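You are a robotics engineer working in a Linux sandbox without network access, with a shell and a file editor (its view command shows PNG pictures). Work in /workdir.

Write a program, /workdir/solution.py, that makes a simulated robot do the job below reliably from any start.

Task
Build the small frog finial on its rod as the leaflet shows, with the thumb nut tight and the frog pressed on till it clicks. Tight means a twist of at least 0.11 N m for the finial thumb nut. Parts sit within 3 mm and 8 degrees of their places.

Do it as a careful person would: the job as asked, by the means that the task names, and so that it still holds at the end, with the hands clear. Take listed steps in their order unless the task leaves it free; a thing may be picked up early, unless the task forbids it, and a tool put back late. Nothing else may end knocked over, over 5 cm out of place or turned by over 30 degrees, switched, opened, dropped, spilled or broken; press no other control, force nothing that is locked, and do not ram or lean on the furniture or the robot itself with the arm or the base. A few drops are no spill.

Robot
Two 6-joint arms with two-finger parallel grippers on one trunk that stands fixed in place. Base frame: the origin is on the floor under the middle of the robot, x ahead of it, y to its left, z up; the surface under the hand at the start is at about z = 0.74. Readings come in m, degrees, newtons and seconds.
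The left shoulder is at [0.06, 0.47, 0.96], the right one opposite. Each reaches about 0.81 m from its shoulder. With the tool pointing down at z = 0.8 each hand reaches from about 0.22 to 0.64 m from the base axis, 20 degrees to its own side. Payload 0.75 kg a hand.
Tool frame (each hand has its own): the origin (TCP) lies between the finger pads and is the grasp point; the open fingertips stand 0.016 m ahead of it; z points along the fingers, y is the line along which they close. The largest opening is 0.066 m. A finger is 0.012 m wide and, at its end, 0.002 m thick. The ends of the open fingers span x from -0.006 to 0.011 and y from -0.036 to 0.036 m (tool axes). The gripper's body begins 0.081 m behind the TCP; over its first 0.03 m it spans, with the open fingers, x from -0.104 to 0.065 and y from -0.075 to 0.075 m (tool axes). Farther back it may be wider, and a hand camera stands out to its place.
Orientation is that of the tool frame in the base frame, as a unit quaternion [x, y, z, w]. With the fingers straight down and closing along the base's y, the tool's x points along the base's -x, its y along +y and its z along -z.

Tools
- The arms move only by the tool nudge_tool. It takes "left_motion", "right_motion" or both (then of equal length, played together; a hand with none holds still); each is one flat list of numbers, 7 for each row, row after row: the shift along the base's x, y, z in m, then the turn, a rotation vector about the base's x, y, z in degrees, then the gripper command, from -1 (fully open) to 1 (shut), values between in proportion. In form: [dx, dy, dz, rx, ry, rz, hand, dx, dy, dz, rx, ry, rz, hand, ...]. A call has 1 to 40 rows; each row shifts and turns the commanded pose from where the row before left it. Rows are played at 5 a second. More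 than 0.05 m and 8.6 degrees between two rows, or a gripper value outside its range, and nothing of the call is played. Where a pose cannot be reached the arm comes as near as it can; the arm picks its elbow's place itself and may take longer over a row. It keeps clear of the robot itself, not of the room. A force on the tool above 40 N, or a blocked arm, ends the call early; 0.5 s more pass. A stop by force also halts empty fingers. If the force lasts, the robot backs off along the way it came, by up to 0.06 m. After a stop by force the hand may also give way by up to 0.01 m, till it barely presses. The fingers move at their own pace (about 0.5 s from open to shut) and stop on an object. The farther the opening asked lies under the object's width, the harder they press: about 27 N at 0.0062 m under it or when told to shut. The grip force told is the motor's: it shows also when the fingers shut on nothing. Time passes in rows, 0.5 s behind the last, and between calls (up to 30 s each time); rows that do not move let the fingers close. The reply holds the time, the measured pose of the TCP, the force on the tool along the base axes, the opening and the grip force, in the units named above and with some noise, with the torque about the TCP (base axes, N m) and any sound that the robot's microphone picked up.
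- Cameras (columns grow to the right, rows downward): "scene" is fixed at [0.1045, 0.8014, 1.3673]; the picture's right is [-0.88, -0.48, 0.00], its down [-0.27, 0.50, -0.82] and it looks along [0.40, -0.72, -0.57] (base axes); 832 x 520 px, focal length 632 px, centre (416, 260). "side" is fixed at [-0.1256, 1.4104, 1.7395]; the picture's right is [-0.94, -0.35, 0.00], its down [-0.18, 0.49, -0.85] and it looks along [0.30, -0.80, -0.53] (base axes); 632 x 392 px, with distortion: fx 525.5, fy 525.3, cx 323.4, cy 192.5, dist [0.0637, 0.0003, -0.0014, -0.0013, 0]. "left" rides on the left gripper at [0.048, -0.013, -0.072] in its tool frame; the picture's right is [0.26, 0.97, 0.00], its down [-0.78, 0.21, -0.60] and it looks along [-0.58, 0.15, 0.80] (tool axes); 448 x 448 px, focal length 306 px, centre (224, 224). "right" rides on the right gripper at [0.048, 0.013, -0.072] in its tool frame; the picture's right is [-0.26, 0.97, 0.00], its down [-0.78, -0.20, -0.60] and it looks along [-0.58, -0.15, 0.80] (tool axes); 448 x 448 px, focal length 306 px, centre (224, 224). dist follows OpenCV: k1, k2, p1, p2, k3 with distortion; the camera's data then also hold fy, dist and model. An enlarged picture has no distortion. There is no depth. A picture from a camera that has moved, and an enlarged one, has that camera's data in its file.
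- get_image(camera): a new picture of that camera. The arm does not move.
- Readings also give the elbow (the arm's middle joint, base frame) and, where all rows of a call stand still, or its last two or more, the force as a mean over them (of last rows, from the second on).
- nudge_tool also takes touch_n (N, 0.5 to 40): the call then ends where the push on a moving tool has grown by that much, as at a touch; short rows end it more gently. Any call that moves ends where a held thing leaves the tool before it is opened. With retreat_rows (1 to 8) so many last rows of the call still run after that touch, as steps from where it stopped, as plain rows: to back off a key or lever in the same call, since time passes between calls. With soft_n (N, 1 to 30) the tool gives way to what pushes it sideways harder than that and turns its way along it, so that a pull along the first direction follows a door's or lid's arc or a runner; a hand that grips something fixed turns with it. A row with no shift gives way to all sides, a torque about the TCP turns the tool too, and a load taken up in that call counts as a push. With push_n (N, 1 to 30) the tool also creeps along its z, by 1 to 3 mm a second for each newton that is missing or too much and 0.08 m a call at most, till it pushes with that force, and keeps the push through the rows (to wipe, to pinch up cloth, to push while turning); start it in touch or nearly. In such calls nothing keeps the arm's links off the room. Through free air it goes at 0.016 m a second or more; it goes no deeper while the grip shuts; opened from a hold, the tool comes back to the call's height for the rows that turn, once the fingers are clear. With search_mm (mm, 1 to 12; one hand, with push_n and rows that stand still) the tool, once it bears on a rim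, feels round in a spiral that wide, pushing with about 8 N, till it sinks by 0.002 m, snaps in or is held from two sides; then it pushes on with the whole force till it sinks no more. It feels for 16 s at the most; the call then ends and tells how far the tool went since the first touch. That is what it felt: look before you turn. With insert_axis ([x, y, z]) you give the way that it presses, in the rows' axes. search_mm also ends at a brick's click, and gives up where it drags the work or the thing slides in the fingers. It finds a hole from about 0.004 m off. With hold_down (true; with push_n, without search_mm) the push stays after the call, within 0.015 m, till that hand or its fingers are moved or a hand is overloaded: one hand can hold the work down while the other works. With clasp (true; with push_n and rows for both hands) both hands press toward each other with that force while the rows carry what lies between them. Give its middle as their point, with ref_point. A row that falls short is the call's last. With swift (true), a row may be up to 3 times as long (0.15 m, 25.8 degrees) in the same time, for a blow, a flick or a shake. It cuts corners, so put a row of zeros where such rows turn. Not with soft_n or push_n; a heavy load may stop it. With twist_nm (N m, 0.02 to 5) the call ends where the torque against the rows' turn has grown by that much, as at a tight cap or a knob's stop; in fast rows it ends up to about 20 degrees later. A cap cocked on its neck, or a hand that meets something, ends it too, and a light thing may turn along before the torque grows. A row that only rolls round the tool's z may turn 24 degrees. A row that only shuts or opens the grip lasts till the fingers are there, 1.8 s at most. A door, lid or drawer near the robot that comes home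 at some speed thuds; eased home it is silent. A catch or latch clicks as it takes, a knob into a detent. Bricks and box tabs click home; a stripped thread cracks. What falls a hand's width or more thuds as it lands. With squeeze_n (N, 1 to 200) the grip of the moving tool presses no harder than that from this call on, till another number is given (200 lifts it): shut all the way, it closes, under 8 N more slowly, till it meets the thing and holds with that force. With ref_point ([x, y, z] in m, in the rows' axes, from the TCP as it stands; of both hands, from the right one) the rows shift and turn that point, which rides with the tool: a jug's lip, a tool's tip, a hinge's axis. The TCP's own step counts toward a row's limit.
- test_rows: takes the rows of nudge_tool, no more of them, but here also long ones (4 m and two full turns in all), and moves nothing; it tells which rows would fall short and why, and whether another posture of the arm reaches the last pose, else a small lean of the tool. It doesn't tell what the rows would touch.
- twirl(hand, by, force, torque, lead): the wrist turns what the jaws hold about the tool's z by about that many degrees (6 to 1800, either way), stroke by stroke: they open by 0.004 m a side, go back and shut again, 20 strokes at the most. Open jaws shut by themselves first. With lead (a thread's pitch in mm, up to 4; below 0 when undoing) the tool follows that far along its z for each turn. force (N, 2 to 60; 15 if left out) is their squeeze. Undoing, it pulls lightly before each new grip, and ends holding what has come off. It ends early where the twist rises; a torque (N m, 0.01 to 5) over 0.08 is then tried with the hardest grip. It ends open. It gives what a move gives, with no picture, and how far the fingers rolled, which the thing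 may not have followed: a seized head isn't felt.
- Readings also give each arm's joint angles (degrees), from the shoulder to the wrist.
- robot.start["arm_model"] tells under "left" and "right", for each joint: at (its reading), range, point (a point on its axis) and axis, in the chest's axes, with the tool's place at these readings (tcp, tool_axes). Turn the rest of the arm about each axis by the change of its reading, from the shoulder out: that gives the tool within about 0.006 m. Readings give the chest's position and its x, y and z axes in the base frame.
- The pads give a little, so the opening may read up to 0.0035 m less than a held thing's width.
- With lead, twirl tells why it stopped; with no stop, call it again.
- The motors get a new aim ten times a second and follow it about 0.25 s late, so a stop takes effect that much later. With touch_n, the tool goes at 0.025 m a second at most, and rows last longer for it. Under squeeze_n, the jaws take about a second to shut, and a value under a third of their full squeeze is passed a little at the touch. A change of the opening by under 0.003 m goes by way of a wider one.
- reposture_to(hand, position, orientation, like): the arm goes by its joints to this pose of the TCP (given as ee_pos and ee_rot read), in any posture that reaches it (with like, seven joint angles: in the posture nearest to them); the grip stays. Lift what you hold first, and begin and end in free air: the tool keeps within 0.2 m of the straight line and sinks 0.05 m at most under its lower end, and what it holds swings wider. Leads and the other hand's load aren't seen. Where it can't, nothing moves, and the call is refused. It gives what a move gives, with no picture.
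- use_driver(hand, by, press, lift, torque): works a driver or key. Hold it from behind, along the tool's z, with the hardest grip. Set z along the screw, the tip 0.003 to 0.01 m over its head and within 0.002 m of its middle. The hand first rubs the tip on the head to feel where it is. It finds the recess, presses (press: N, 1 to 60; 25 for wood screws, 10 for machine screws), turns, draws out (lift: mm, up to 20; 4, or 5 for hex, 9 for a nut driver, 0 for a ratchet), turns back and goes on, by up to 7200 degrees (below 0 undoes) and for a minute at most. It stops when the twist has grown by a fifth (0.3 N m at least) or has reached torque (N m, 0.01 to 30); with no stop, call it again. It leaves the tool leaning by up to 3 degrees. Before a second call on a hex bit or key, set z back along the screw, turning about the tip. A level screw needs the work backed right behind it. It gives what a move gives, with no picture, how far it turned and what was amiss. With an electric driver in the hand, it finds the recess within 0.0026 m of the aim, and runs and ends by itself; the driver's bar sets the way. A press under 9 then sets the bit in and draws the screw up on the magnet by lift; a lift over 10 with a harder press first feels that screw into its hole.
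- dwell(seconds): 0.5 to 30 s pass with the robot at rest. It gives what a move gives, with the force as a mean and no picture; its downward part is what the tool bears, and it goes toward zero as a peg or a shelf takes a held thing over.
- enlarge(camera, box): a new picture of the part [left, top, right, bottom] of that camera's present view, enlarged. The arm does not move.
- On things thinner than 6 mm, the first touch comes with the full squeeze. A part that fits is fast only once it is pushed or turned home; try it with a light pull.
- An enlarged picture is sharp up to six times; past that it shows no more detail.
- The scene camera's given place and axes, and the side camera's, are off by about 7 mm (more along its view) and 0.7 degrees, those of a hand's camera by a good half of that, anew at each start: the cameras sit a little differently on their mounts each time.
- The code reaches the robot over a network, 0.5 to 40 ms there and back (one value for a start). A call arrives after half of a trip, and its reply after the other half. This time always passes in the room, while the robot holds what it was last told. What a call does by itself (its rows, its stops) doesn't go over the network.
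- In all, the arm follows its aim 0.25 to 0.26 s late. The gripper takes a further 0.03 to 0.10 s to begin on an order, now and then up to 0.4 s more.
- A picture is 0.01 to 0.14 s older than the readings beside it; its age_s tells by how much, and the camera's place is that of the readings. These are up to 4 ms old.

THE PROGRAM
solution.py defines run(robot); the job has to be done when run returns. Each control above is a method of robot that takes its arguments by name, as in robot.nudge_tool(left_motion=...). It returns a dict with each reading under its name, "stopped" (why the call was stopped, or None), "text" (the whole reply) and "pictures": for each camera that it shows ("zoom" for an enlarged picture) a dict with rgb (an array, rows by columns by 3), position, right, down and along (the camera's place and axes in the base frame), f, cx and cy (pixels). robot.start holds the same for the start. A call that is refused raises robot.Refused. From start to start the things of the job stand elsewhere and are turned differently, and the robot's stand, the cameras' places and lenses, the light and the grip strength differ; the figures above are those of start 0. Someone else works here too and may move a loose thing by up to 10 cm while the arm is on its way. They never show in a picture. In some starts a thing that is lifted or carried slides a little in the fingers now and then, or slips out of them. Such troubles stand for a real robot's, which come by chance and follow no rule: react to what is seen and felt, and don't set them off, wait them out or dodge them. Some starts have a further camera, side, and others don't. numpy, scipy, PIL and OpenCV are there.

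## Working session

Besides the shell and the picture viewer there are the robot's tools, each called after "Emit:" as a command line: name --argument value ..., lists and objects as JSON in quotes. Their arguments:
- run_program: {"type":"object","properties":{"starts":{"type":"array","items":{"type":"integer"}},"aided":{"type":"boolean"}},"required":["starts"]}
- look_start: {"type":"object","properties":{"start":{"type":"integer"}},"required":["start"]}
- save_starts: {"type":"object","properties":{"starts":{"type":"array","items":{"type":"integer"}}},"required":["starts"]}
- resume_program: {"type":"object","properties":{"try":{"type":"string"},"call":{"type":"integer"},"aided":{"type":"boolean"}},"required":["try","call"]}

Start 0 reads:
time: 0.0
left_ee_pos: [0.3702, 0.1951, 1.0027]
left_ee_rot: [0.0, 1.0, 0.004, -0.004]
left_wrist_force: [-0.4, 0.0, -0.5]
left_wrist_torque: [-0.02, 0.0, 0.0]
left_finger_gap: 0.0658
left_grasp_force: 0.1
left_joint angles: [41.6, 11.8, 0.0, 85.7, 0.0, 83.2, 41.5]
left_elbow: [0.1487, 0.3902, 1.2427]
right_ee_pos: [0.3379, -0.1051, 1.0282]
right_ee_rot: [-0.002, 1.0, -0.004, -0.004]
right_wrist_force: [0.4, -0.8, -0.2]
right_wrist_torque: [-0.02, 0.0, 0.03]
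right_finger_gap: 0.066
right_grasp_force: 0.0
right_joint angles: [52.7, 20.5, 0.0, 68.0, 0.1, 92.2, 52.4]
right_elbow: [0.1608, -0.3411, 1.2203]
chest position: [0.0, 0.0002, 0.96]
chest axes: [[1.0, 0.0004, 0.0], [-0.0004, 1.0, 0.0], [0.0, 0.0, 1.0]]
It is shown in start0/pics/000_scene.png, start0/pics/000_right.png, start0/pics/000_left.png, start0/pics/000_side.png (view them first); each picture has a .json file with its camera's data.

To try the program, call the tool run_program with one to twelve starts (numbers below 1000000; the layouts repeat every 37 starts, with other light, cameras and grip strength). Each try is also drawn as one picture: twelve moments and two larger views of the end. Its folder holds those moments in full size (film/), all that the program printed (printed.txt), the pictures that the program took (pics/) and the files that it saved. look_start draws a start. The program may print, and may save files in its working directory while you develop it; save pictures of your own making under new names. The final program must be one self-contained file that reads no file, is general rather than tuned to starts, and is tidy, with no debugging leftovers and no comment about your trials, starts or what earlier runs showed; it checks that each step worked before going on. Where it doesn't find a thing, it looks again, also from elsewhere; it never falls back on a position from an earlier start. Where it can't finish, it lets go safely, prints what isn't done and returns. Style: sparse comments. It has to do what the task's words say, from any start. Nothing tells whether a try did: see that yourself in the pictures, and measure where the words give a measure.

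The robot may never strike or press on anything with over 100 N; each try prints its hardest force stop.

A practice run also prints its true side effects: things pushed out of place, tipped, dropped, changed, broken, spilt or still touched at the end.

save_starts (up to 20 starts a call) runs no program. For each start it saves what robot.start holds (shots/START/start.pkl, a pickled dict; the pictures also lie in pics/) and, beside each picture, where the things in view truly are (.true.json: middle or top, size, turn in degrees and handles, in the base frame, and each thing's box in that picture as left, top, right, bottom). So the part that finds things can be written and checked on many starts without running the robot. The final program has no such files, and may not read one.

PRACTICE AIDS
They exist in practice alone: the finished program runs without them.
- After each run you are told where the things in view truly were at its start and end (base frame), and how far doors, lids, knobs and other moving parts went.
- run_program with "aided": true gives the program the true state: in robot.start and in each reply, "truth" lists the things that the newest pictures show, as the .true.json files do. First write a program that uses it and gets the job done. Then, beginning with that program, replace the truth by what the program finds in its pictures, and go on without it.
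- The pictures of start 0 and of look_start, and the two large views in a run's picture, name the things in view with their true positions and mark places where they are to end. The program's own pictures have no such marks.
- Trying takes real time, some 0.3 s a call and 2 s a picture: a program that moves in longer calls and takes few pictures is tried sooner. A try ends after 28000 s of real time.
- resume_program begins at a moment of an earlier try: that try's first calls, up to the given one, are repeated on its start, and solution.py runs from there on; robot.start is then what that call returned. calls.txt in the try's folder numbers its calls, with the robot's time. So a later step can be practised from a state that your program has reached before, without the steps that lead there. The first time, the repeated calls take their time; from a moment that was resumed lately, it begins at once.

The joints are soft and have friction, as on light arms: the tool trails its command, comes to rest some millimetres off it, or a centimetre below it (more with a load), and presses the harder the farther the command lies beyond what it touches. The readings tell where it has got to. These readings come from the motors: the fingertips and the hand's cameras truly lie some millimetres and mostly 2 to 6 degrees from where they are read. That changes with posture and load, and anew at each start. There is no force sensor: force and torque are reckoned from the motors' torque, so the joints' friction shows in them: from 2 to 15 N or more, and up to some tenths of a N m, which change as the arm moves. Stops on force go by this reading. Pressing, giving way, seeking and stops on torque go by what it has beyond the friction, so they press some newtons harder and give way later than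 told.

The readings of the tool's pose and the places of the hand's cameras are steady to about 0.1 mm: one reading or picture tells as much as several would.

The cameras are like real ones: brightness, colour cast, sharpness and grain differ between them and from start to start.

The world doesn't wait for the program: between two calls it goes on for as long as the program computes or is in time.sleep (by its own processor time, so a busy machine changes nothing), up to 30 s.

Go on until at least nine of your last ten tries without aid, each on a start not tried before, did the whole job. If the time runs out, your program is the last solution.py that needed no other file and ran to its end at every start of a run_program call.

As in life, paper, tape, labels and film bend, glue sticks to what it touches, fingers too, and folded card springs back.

```bash
cd /workdir; ls -laR . | head -50; cat start0/pics/*.json; nproc; free -g; python3 -V
```

```text
.:
total 16
drwxr-xr-x  4 agent agent 4096 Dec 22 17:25 .
drwxr-xr-x 22 root  root  4096 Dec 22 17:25 ..
drwxr-xr-x  2 agent agent 4096 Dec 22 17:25 pics
drwxr-xr-x  3 agent agent 4096 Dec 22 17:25 start0

./pics:
total 8
drwxr-xr-x 2 agent agent 4096 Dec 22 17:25 .
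drwxr-xr-x 4 agent agent 4096 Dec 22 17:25 ..

./start0:
total 12
drwxr-xr-x 3 agent agent 4096 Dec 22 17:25 .
drwxr-xr-x 4 agent agent 4096 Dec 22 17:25 ..
drwxr-xr-x 2 agent agent 4096 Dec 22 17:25 pics

./start0/pics:
total 1484
drwxr-xr-x 2 agent agent   4096 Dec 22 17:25 .
drwxr-xr-x 3 agent agent   4096 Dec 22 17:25 ..
-rw-r--r-- 1 agent agent    195 Jan  1  1970 000_left.json
-rw-r--r-- 1 agent agent 253189 Jan  1  1970 000_left.png
-rw-r--r-- 1 agent agent    200 Jan  1  1970 000_right.json
-rw-r--r-- 1 agent agent 257415 Jan  1  1970 000_right.png
-rw-r--r-- 1 agent agent    198 Jan  1  1970 000_scene.json
-rw-r--r-- 1 agent agent 640516 Jan  1  1970 000_scene.png
-rw-r--r-- 1 agent agent    278 Jan  1  1970 000_side.json
-rw-r--r-- 1 agent agent 337107 Jan  1  1970 000_side.png
{"position": [0.3225, 0.1817, 1.076], "right": [-0.2555, 0.9667, 0.0106], "down": [0.7796, 0.1995, 0.5936], "along": [0.5718, 0.16, -0.8046], "f": 306.0, "cx": 224.0, "cy": 224.0, "age_s": 0.087}{"position": [0.2899, -0.0922, 1.1008], "right": [0.2519, 0.9677, -0.0094], "down": [0.7806, -0.1975, 0.593], "along": [0.5719, -0.1568, -0.8052], "f": 306.0, "cx": 224.0, "cy": 224.0, "age_s": 0.098}{"position": [0.1045, 0.8014, 1.3673], "right": [-0.8778, -0.4791, 0.0], "down": [-0.2708, 0.4962, -0.8249], "along": [0.3952, -0.724, -0.5653], "f": 631.6, "cx": 416.0, "cy": 260.0, "age_s": 0.103}{"position": [-0.1256, 1.4104, 1.7395], "right": [-0.936, -0.3519, 0.0], "down": [-0.1849, 0.4918, -0.8509], "along": [0.2994, -0.7965, -0.5254], "f": 525.5, "cx": 323.4, "cy": 192.5, "fy": 525.3, "dist": [0.0637, 0.0003, -0.0014, -0.0013, 0], "model": "radial", "age_s": 0.084}2
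               total        used        free      shared  buff/cache   available
Mem:               3           0           3           0           0           3
Swap:              0           0           0
Python 3.13.15
```

View /workdir/start0/pics/000_scene.png

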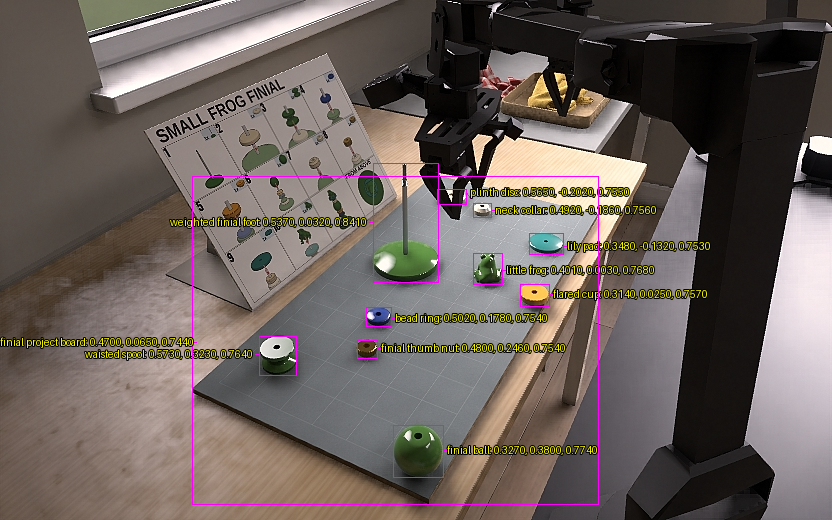

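View /workdir/start0/pics/000_right.png

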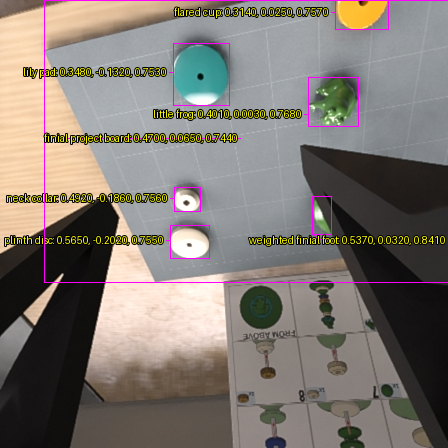

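View /workdir/start0/pics/000_left.png

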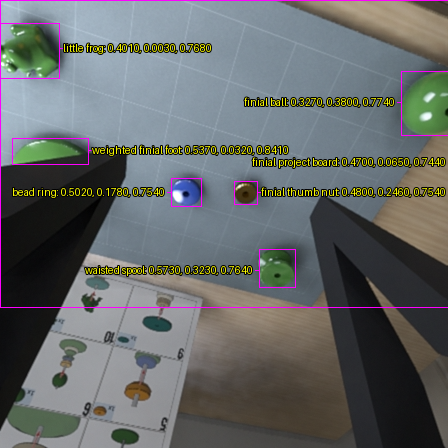

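View /workdir/start0/pics/000_side.png

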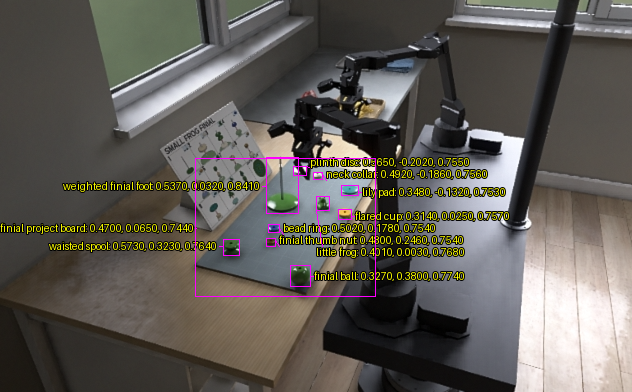

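Emit:
save_starts --starts '[0,1,2,3,4,5,6,7,8,9,10,11,12,13,14,15,16,17,18,19]'

```text
shots/0: start.pkl, pics/000_scene.true.json, pics/000_right.true.json, pics/000_left.true.json, pics/000_side.true.json
shots/1: start.pkl, pics/000_scene.true.json, pics/000_right.true.json, pics/000_left.true.json, pics/000_side.true.json
shots/2: start.pkl, pics/000_scene.true.json, pics/000_right.true.json, pics/000_left.true.json, pics/000_side.true.json
shots/3: start.pkl, pics/000_scene.true.json, pics/000_right.true.json, pics/000_left.true.json, pics/000_side.true.json
shots/4: start.pkl, pics/000_scene.true.json, pics/000_right.true.json, pics/000_left.true.json, pics/000_side.true.json
shots/5: start.pkl, pics/000_scene.true.json, pics/000_right.true.json, pics/000_left.true.json, pics/000_side.true.json
shots/6: start.pkl, pics/000_scene.true.json, pics/000_right.true.json, pics/000_left.true.json, pics/000_side.true.json
shots/7: start.pkl, pics/000_scene.true.json, pics/000_right.true.json, pics/000_left.true.json, pics/000_side.true.json
shots/8: start.pkl, pics/000_scene.true.json, pics/000_right.true.json, pics/000_left.true.json, pics/000_side.true.json
shots/9: start.pkl, pics/000_scene.true.json, pics/000_right.true.json, pics/000_left.true.json, pics/000_side.true.json
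shots/10: start.pkl, pics/000_scene.true.json, pics/000_right.true.json, pics/000_left.true.json, pics/000_side.true.json
shots/11: start.pkl, pics/000_scene.true.json, pics/000_right.true.json, pics/000_left.true.json, pics/000_side.true.json
shots/12: start.pkl, pics/000_scene.true.json, pics/000_right.true.json, pics/000_left.true.json, pics/000_side.true.json
shots/13: start.pkl, pics/000_scene.true.json, pics/000_right.true.json, pics/000_left.true.json, pics/000_side.true.json
shots/14: start.pkl, pics/000_scene.true.json, pics/000_right.true.json, pics/000_left.true.json, pics/000_side.true.json
shots/15: start.pkl, pics/000_scene.true.json, pics/000_right.true.json, pics/000_left.true.json, pics/000_side.true.json
shots/16: start.pkl, pics/000_scene.true.json, pics/000_right.true.json, pics/000_left.true.json, pics/000_side.true.json
shots/17: start.pkl, pics/000_scene.true.json, pics/000_right.true.json, pics/000_left.true.json, pics/000_side.true.json
shots/18: start.pkl, pics/000_scene.true.json, pics/000_right.true.json, pics/000_left.true.json, pics/000_side.true.json
shots/19: start.pkl, pics/000_scene.true.json, pics/000_right.true.json, pics/000_left.true.json, pics/000_side.true.json
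```

```bash
cd /workdir; cat > solution.py <<'E'
import pickle
def run(robot):
    print({k:v for k,v in robot.start.items() if k!='pictures'})
    print([m for m in dir(robot) if not m.startswith('_')])
    for box in ([140,50,400,310],[140,90,280,230],[250,50,390,190],[180,190,320,310],[270,130,400,260],[340,150,480,290],[440,180,580,320],[240,290,400,390],[370,400,470,490]):
        r=robot.enlarge(camera='scene',box=box)
        p=r['pictures']['zoom']
        print(r['text'], p['rgb'].shape, {k:v for k,v in p.items() if k!='rgb'})
E
```

```text
(no output)
```

Emit:
run_program --starts '[0]' --aided true

```text
start 0: the program ran to its end; ended at 0 s after 9 calls; force stops 0; side effects: none; picture: runs/002_start0/film.png
truly, at the start (base frame, m): weighted finial foot middle [0.537, 0.032, 0.841], turned -132.0 degrees; plinth disc middle [0.565, -0.202, 0.755], turned 162.0 degrees; waisted spool middle [0.573, 0.323, 0.764], turned -171.0 degrees; bead ring middle [0.502, 0.178, 0.754], turned 36.0 degrees; flared cup middle [0.314, 0.025, 0.757], turned -160.0 degrees; finial ball middle [0.327, 0.38, 0.774], turned -106.0 degrees; neck collar middle [0.492, -0.186, 0.756], turned 155.0 degrees; lily pad middle [0.348, -0.132, 0.753], turned -163.0 degrees; finial thumb nut middle [0.48, 0.246, 0.754], turned 122.0 degrees; little frog middle [0.401, 0.003, 0.768], turned 36.0 degrees; finial project board middle [0.47, 0.065, 0.744], turned -90.0 degrees
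truly, at the end (base frame, m): weighted finial foot middle [0.537, 0.032, 0.841], turned -132.0 degrees; plinth disc middle [0.565, -0.202, 0.755], turned 162.0 degrees; waisted spool middle [0.573, 0.323, 0.764], turned -171.0 degrees; bead ring middle [0.502, 0.178, 0.754], turned 36.0 degrees; flared cup middle [0.314, 0.025, 0.757], turned -160.0 degrees; finial ball middle [0.327, 0.38, 0.774], turned -106.0 degrees; neck collar middle [0.492, -0.186, 0.756], turned 155.0 degrees; lily pad middle [0.348, -0.132, 0.753], turned -163.0 degrees; finial thumb nut middle [0.48, 0.246, 0.754], turned 122.0 degrees; little frog middle [0.401, 0.003, 0.768], turned 36.0 degrees; finial project board middle [0.47, 0.065, 0.744], turned -90.0 degrees
 array([-0.2708,  0.4962, -0.8249]), 'along': array([ 0.3952, -0.724 , -0.5653]), 'f': 1263.1, 'cx': 708.0, 'cy': 420.0, 'age_s': 0.097}
3.71 times; it has an f, cx and cy of its own (520, 832, 3) {'position': array([0.1045, 0.8014, 1.3673]), 'right': array([-0.8778, -0.4791,  0.    ]), 'down': array([-0.2708,  0.4962, -0.8249]), 'along': array([ 0.3952, -0.724 , -0.5653]), 'f': 2345.8, 'cx': 1181.1, 'cy': 631.4, 'age_s': 0.104}
3.71 times; it has an f, cx and cy of its own (520, 832, 3) {'position': array([0.1045, 0.8014, 1.3673]), 'right': array([-0.8778, -0.4791,  0.    ]), 'down': array([-0.2708,  0.4962, -0.8249]), 'along': array([ 0.3952, -0.724 , -0.5653]), 'f': 2345.8, 'cx': 772.6, 'cy': 780.0, 'age_s': 0.078}
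4.33 times; it has an f, cx and cy of its own (520, 832, 3) {'position': array([0.1045, 0.8014, 1.3673]), 'right': array([-0.8778, -0.4791,  0.    ]), 'down': array([-0.2708,  0.4962, -0.8249]), 'along': array([ 0.3952, -0.724 , -0.5653]), 'f': 2736.7, 'cx': 1135.3, 'cy': 303.3, 'age_s': 0.084}
4.00 times; it has an f, cx and cy of its own (520, 832, 3) {'position': array([0.1045, 0.8014, 1.3673]), 'right': array([-0.8778, -0.4791,  0.    ]), 'down': array([-0.2708,  0.4962, -0.8249]), 'along': array([ 0.3952, -0.724 , -0.5653]), 'f': 2526.2, 'cx': 740.0, 'cy': 520.0, 'age_s': 0.091}
3.71 times; it has an f, cx and cy of its own (520, 832, 3) {'position': array([0.1045, 0.8014, 1.3673]), 'right': array([-0.8778, -0.4791,  0.    ]), 'down': array([-0.2708,  0.4962, -0.8249]), 'along': array([ 0.3952, -0.724 , -0.5653]), 'f': 2345.8, 'cx': 438.3, 'cy': 408.6, 'age_s': 0.088}
3.71 times; it has an f, cx and cy of its own (520, 832, 3) {'position': array([0.1045, 0.8014, 1.3673]), 'right': array([-0.8778, -0.4791,  0.    ]), 'down': array([-0.2708,  0.4962, -0.8249]), 'along': array([ 0.3952, -0.724 , -0.5653]), 'f': 2345.8, 'cx': 66.9, 'cy': 297.1, 'age_s': 0.095}
5.20 times; it has an f, cx and cy of its own (520, 832, 3) {'position': array([0.1045, 0.8014, 1.3673]), 'right': array([-0.8778, -0.4791,  0.    ]), 'down': array([-0.2708,  0.4962, -0.8249]), 'along': array([ 0.3952, -0.724 , -0.5653]), 'f': 3284.1, 'cx': 915.2, 'cy': -156.0, 'age_s': 0.102}
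5.78 times; it has an f, cx and cy of its own (520, 832, 3) {'position': array([0.1045, 0.8014, 1.3673]), 'right': array([-0.8778, -0.4791,  0.    ]), 'down': array([-0.2708,  0.4962, -0.8249]), 'along': array([ 0.3952, -0.724 , -0.5653]), 'f': 3649.0, 'cx': 392.9, 'cy': -808.9, 'age_s': 0.109}
```

```bash
cd /workdir; ls -R runs | head -60; cat runs/002_start0/printed.txt | head -c 9000; echo; cat shots/0/pics/000_scene.true.json; pip list 2>/dev/null
```

```text
runs:
002_start0

runs/002_start0:
calls.txt
film
film.png
pics
printed.txt
solution.py

runs/002_start0/film:
00_0s.png
01_0s.png
02_0s.png
03_0s.png
04_0s.png
05_0s.png
06_0s.png
07_0s.png
08_0s.png
09_0s.png
10_0s.png
11_0s.png

runs/002_start0/pics:
000_left.json
000_left.png
000_right.json
000_right.png
000_scene.json
000_scene.png
000_side.json
000_side.png
001_zoom.json
001_zoom.png
002_zoom.json
002_zoom.png
003_zoom.json
003_zoom.png
004_zoom.json
004_zoom.png
005_zoom.json
005_zoom.png
006_zoom.json
006_zoom.png
007_zoom.json
007_zoom.png
008_zoom.json
008_zoom.png
009_zoom.json
009_zoom.png
{'stopped': None, 'text': 'time: 0.0\nleft_ee_pos: [0.3702, 0.1951, 1.0027]\nleft_ee_rot: [0.0, 1.0, 0.004, -0.004]\nleft_wrist_force: [-0.4, 0.0, -0.5]\nleft_wrist_torque: [-0.02, 0.0, 0.0]\nleft_finger_gap: 0.0658\nleft_grasp_force: 0.1\nleft_joint angles: [41.6, 11.8, 0.0, 85.7, 0.0, 83.2, 41.5]\nleft_elbow: [0.1487, 0.3902, 1.2427]\nright_ee_pos: [0.3379, -0.1051, 1.0282]\nright_ee_rot: [-0.002, 1.0, -0.004, -0.004]\nright_wrist_force: [0.4, -0.8, -0.2]\nright_wrist_torque: [-0.02, 0.0, 0.03]\nright_finger_gap: 0.066\nright_grasp_force: 0.0\nright_joint angles: [52.7, 20.5, 0.0, 68.0, 0.1, 92.2, 52.4]\nright_elbow: [0.1608, -0.3411, 1.2203]\nchest position: [0.0, 0.0002, 0.96]\nchest axes: [[1.0, 0.0004, 0.0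], [-0.0004, 1.0, 0.0], [0.0, 0.0, 1.0]]', 'time': 0.0, 'left_ee_pos': [0.3702, 0.1951, 1.0027], 'left_ee_rot': [0.0, 1.0, 0.004, -0.004], 'left_wrist_force': [-0.4, 0.0, -0.5], 'left_wrist_torque': [-0.02, 0.0, 0.0], 'left_finger_gap': 0.0658, 'left_grasp_force': 0.1, 'left_joint angles': [41.6, 11.8, 0.0, 85.7, 0.0, 83.2, 41.5], 'left_elbow': [0.1487, 0.3902, 1.2427], 'right_ee_pos': [0.3379, -0.1051, 1.0282], 'right_ee_rot': [-0.002, 1.0, -0.004, -0.004], 'right_wrist_force': [0.4, -0.8, -0.2], 'right_wrist_torque': [-0.02, 0.0, 0.03], 'right_finger_gap': 0.066, 'right_grasp_force': 0.0, 'right_joint angles': [52.7, 20.5, 0.0, 68.0, 0.1, 92.2, 52.4], 'right_elbow': [0.1608, -0.3411, 1.2203], 'chest position': [0.0, 0.0002, 0.96], 'chest axes': [[1.0, 0.0004, 0.0], [-0.0004, 1.0, 0.0], [0.0, 0.0, 1.0]], 'truth': [{'name': 'weighted finial foot', 'centre': [0.537, 0.032, 0.841], 'size': [0.11, 0.11, 0.185], 'yaw': -132.0, 'tilt': 0, 'foot_top_z': [0.749, 0.934]}, {'name': 'plinth disc', 'centre': [0.565, -0.202, 0.755], 'size': [0.058, 0.055, 0.012], 'yaw': 162.0, 'tilt': 0, 'foot_top_z': [0.749, 0.761]}, {'name': 'waisted spool', 'centre': [0.573, 0.323, 0.764], 'size': [0.046, 0.044, 0.03], 'yaw': -171.0, 'tilt': 0, 'foot_top_z': [0.749, 0.779]}, {'name': 'bead ring', 'centre': [0.502, 0.178, 0.754], 'size': [0.036, 0.034, 0.01], 'yaw': 36.0, 'tilt': 0, 'foot_top_z': [0.749, 0.759]}, {'name': 'flared cup', 'centre': [0.314, 0.025, 0.757], 'size': [0.044, 0.042, 0.016], 'yaw': -160.0, 'tilt': 0, 'foot_top_z': [0.749, 0.765]}, {'name': 'finial ball', 'centre': [0.327, 0.38, 0.774], 'size': [0.056, 0.053, 0.05], 'yaw': -106.0, 'tilt': 0, 'foot_top_z': [0.749, 0.799]}, {'name': 'neck collar', 'centre': [0.492, -0.186, 0.756], 'size': [0.034, 0.032, 0.014], 'yaw': 155.0, 'tilt':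 0, 'foot_top_z': [0.749, 0.763]}, {'name': 'lily pad', 'centre': [0.348, -0.132, 0.753], 'size': [0.058, 0.055, 0.009], 'yaw': -163.0, 'tilt': 0, 'foot_top_z': [0.749, 0.758]}, {'name': 'finial thumb nut', 'centre': [0.48, 0.246, 0.754], 'size': [0.027, 0.027, 0.011], 'yaw': 122.0, 'tilt': 0, 'foot_top_z': [0.749, 0.76]}, {'name': 'little frog', 'centre': [0.401, 0.003, 0.768], 'size': [0.046, 0.042, 0.039], 'yaw': 36.0, 'tilt': 0, 'foot_top_z': [0.749, 0.788]}, {'name': 'finial project board', 'centre': [0.47, 0.065, 0.744], 'size': [0.7, 0.35, 0.009], 'yaw': -90.0, 'tilt': 0, 'foot_top_z': [0.74, 0.749]}], 'arm_model': {'left': {'at': [41.56, 11.77, 0.0, 85.73, -0.05, 83.16, 41.51], 'range': [[-175.0, 175.0], [-104.0, 70.0], [0.0, 0.0], [2.0, 178.0], [-175.0, 175.0], [-105.0, 126.0], [-175.0, 175.0]], 'point': [[0.06, 0.47, -0.048], [0.06, 0.47, 0.0], [0.06, 0.47, 0.0], [0.1494, 0.3907, 0.2815], [0.2978, 0.2592, 0.2554], [0.372, 0.1934, 0.2424], [0.3711, 0.1943, 0.1376]], 'axis': [[0.0, 0.0, -1.0], [0.6634, 0.7482, 0.0], [0.0, 0.0, 0.0], [0.6634, 0.7482, 0.0], [-0.7418, 0.6578, 0.1306], [0.6635, 0.7482, 0.0008], [0.0082, -0.0083, 0.9999]], 'slides': [False, False, False, False, False, False, False], 'tcp': [0.3704, 0.195, 0.0426], 'tool_axes': [[-1.0, 0.0003, 0.0074], [0.0003, 1.0, 0.0083], [-0.0074, 0.0083, -0.9999]]}, 'right': {'at': [52.7, 20.53, 0.0, 67.98, 0.07, 92.2, 52.43], 'range': [[-175.0, 175.0], [-104.0, 70.0], [0.0, 0.0], [2.0, 178.0], [-175.0, 175.0], [-105.0, 126.0], [-175.0, 175.0]], 'point': [[0.06, -0.47, -0.0481], [0.06, -0.47, 0.0], [0.06, -0.47, 0.0], [0.1576, -0.3419, 0.2601], [0.2787, -0.1829, 0.2652], [0.3393, -0.1034, 0.2678], [0.3384, -0.1043, 0.1631]], 'axis': [[0.0, 0.0, 1.0], [-0.7955, 0.606, 0.0], [0.0, 0.0, 0.0], [-0.7955, 0.606, 0.0], [0.6058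, 0.7952, 0.026], [-0.7955, 0.6059, 0.0013], [-0.0086, -0.0092, -0.9999]], 'slides': [False, False, False, False, False, False, False], 'tcp': [0.3376, -0.1052, 0.0681], 'tool_axes': [[-1.0, -0.0039, 0.0078], [-0.004, 1.0, -0.0091], [-0.0078, -0.0092, -0.9999]]}}}
['Refused', 'start']
2.00 times; it has an f, cx and cy of its own (520, 832, 3) {'position': array([0.1045, 0.8014, 1.3673]), 'right': array([-0.8778, -0.4791,  0.    ]), 'down': array([-0.2708,  0.4962, -0.8249]), 'along': array([ 0.3952, -0.724 , -0.5653]), 'f': 1263.1, 'cx': 708.0, 'cy': 420.0, 'age_s': 0.097}
3.71 times; it has an f, cx and cy of its own (520, 832, 3) {'position': array([0.1045, 0.8014, 1.3673]), 'right': array([-0.8778, -0.4791,  0.    ]), 'down': array([-0.2708,  0.4962, -0.8249]), 'along': array([ 0.3952, -0.724 , -0.5653]), 'f': 2345.8, 'cx': 1181.1, 'cy': 631.4, 'age_s': 0.104}
3.71 times; it has an f, cx and cy of its own (520, 832, 3) {'position': array([0.1045, 0.8014, 1.3673]), 'right': array([-0.8778, -0.4791,  0.    ]), 'down': array([-0.2708,  0.4962, -0.8249]), 'along': array([ 0.3952, -0.724 , -0.5653]), 'f': 2345.8, 'cx': 772.6, 'cy': 780.0, 'age_s': 0.078}
4.33 times; it has an f, cx and cy of its own (520, 832, 3) {'position': array([0.1045, 0.8014, 1.3673]), 'right': array([-0.8778, -0.4791,  0.    ]), 'down': array([-0.2708,  0.4962, -0.8249]), 'along': array([ 0.3952, -0.724 , -0.5653]), 'f': 2736.7, 'cx': 1135.3, 'cy': 303.3, 'age_s': 0.084}
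4.00 times; it has an f, cx and cy of its own (520, 832, 3) {'position': array([0.1045, 0.8014, 1.3673]), 'right': array([-0.8778, -0.4791,  0.    ]), 'down': array([-0.2708,  0.4962, -0.8249]), 'along': array([ 0.3952, -0.724 , -0.5653]), 'f': 2526.2, 'cx': 740.0, 'cy': 520.0, 'age_s': 0.091}
3.71 times; it has an f, cx and cy of its own (520, 832, 3) {'position': array([0.1045, 0.8014, 1.3673]), 'right': array([-0.8778, -0.4791,  0.    ]), 'down': array([-0.2708,  0.4962, -0.8249]), 'along': array([ 0.3952, -0.724 , -0.5653]), 'f': 2345.8, 'cx': 438.3, 'cy': 408.6, 'age_s': 0.088}
3.71 times; it has an f, cx and cy of its own (520, 832, 3) {'position': array([0.1045, 0.8014, 1.3673]), 'right': array([-0.8778, -0.4791,  0.    ]), 'down': array([-0.2708,  0.4962, -0.8249]), 'along': array([ 0.3952, -0.724 , -0.5653]), 'f': 2345.8, 'cx': 66.9, 'cy': 297.1, 'age_s': 0.095}
5.20 times; it has an f, cx and cy of its own (520, 832, 3) {'position': array([0.1045, 0.8014, 1.3673]), 'right': array([-0.8778, -0.4791,  0.    ]), 'down': array([-0.2708,  0.4962, -0.8249]), 'along': array([ 0.3952, -0.724 , -0.5653]), 'f': 3284.1, 'cx': 915.2, 'cy': -156.0, 'age_s': 0.102}
5.78 times; it has an f, cx and cy of its own (520, 832, 3) {'position': array([0.1045, 0.8014, 1.3673]), 'right': array([-0.8778, -0.4791,  0.    ]), 'down': array([-0.2708,  0.4962, -0.8249]), 'along': array([ 0.3952, -0.724 , -0.5653]), 'f': 3649.0, 'cx': 392.9, 'cy': -808.9, 'age_s': 0.109}

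{"time_s": 0.0, "things": [{"name": "weighted finial foot", "centre": [0.537, 0.032, 0.841], "size": [0.11, 0.11, 0.185], "yaw": -132.0, "tilt": 0, "foot_top_z": [0.749, 0.934], "box": [373, 163, 438, 282]}, {"name": "plinth disc", "centre": [0.565, -0.202, 0.755], "size": [0.058, 0.055, 0.012], "yaw": 162.0, "tilt": 0, "foot_top_z": [0.749, 0.761], "box": [437, 189, 466, 204]}, {"name": "waisted spool", "centre": [0.573, 0.323, 0.764], "size": [0.046, 0.044, 0.03], "yaw": -171.0, "tilt": 0, "foot_top_z": [0.749, 0.779], "box": [259, 336, 296, 375]}, {"name": "bead ring", "centre": [0.502, 0.178, 0.754], "size": [0.036, 0.034, 0.01], "yaw": 36.0, "tilt": 0, "foot_top_z": [0.749, 0.759], "box": [366, 307, 391, 326]}, {"name": "flared cup", "centre": [0.314, 0.025, 0.757], "size": [0.044, 0.042, 0.016], "yaw": -160.0, "tilt": 0, "foot_top_z": [0.749, 0.765], "box": [520, 284, 549, 306]}, {"name": "finial ball", "centre": [0.327, 0.38, 0.774], "size": [0.056, 0.053, 0.05], "yaw": -106.0, "tilt": 0, "foot_top_z": [0.749, 0.799], "box": [393, 425, 443, 477]}, {"name": "neck collar", "centre": [0.492, -0.186, 0.756], "size": [0.034, 0.032, 0.014], "yaw": 155.0, "tilt": 0, "foot_top_z": [0.749, 0.763], "box": [473, 203, 491, 217]}, {"name": "lily pad", "centre": [0.348, -0.132, 0.753], "size": [0.058, 0.055, 0.009], "yaw": -163.0, "tilt": 0, "foot_top_z": [0.749, 0.758], "box": [529, 233, 563, 254]}, {"name": "finial thumb nut", "centre": [0.48, 0.246, 0.754], "size": [0.027, 0.027, 0.011], "yaw": 122.0, "tilt": 0, "foot_top_z": [0.749, 0.76], "box": [357, 340, 377, 358]}, {"name": "little frog", "centre": [0.401, 0.003, 0.768], "size": [0.046, 0.042, 0.039], "yaw": 36.0, "tilt": 0, "foot_top_z": [0.749, 0.788], "box": [473, 253, 502, 284]}, {"name": "finial project board", "centre":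 [0.47, 0.065, 0.744], "size": [0.7, 0.35, 0.009], "yaw": -90.0, "tilt": 0, "foot_top_z": [0.74, 0.749], "box": [192, 176, 598, 504]}]}
```

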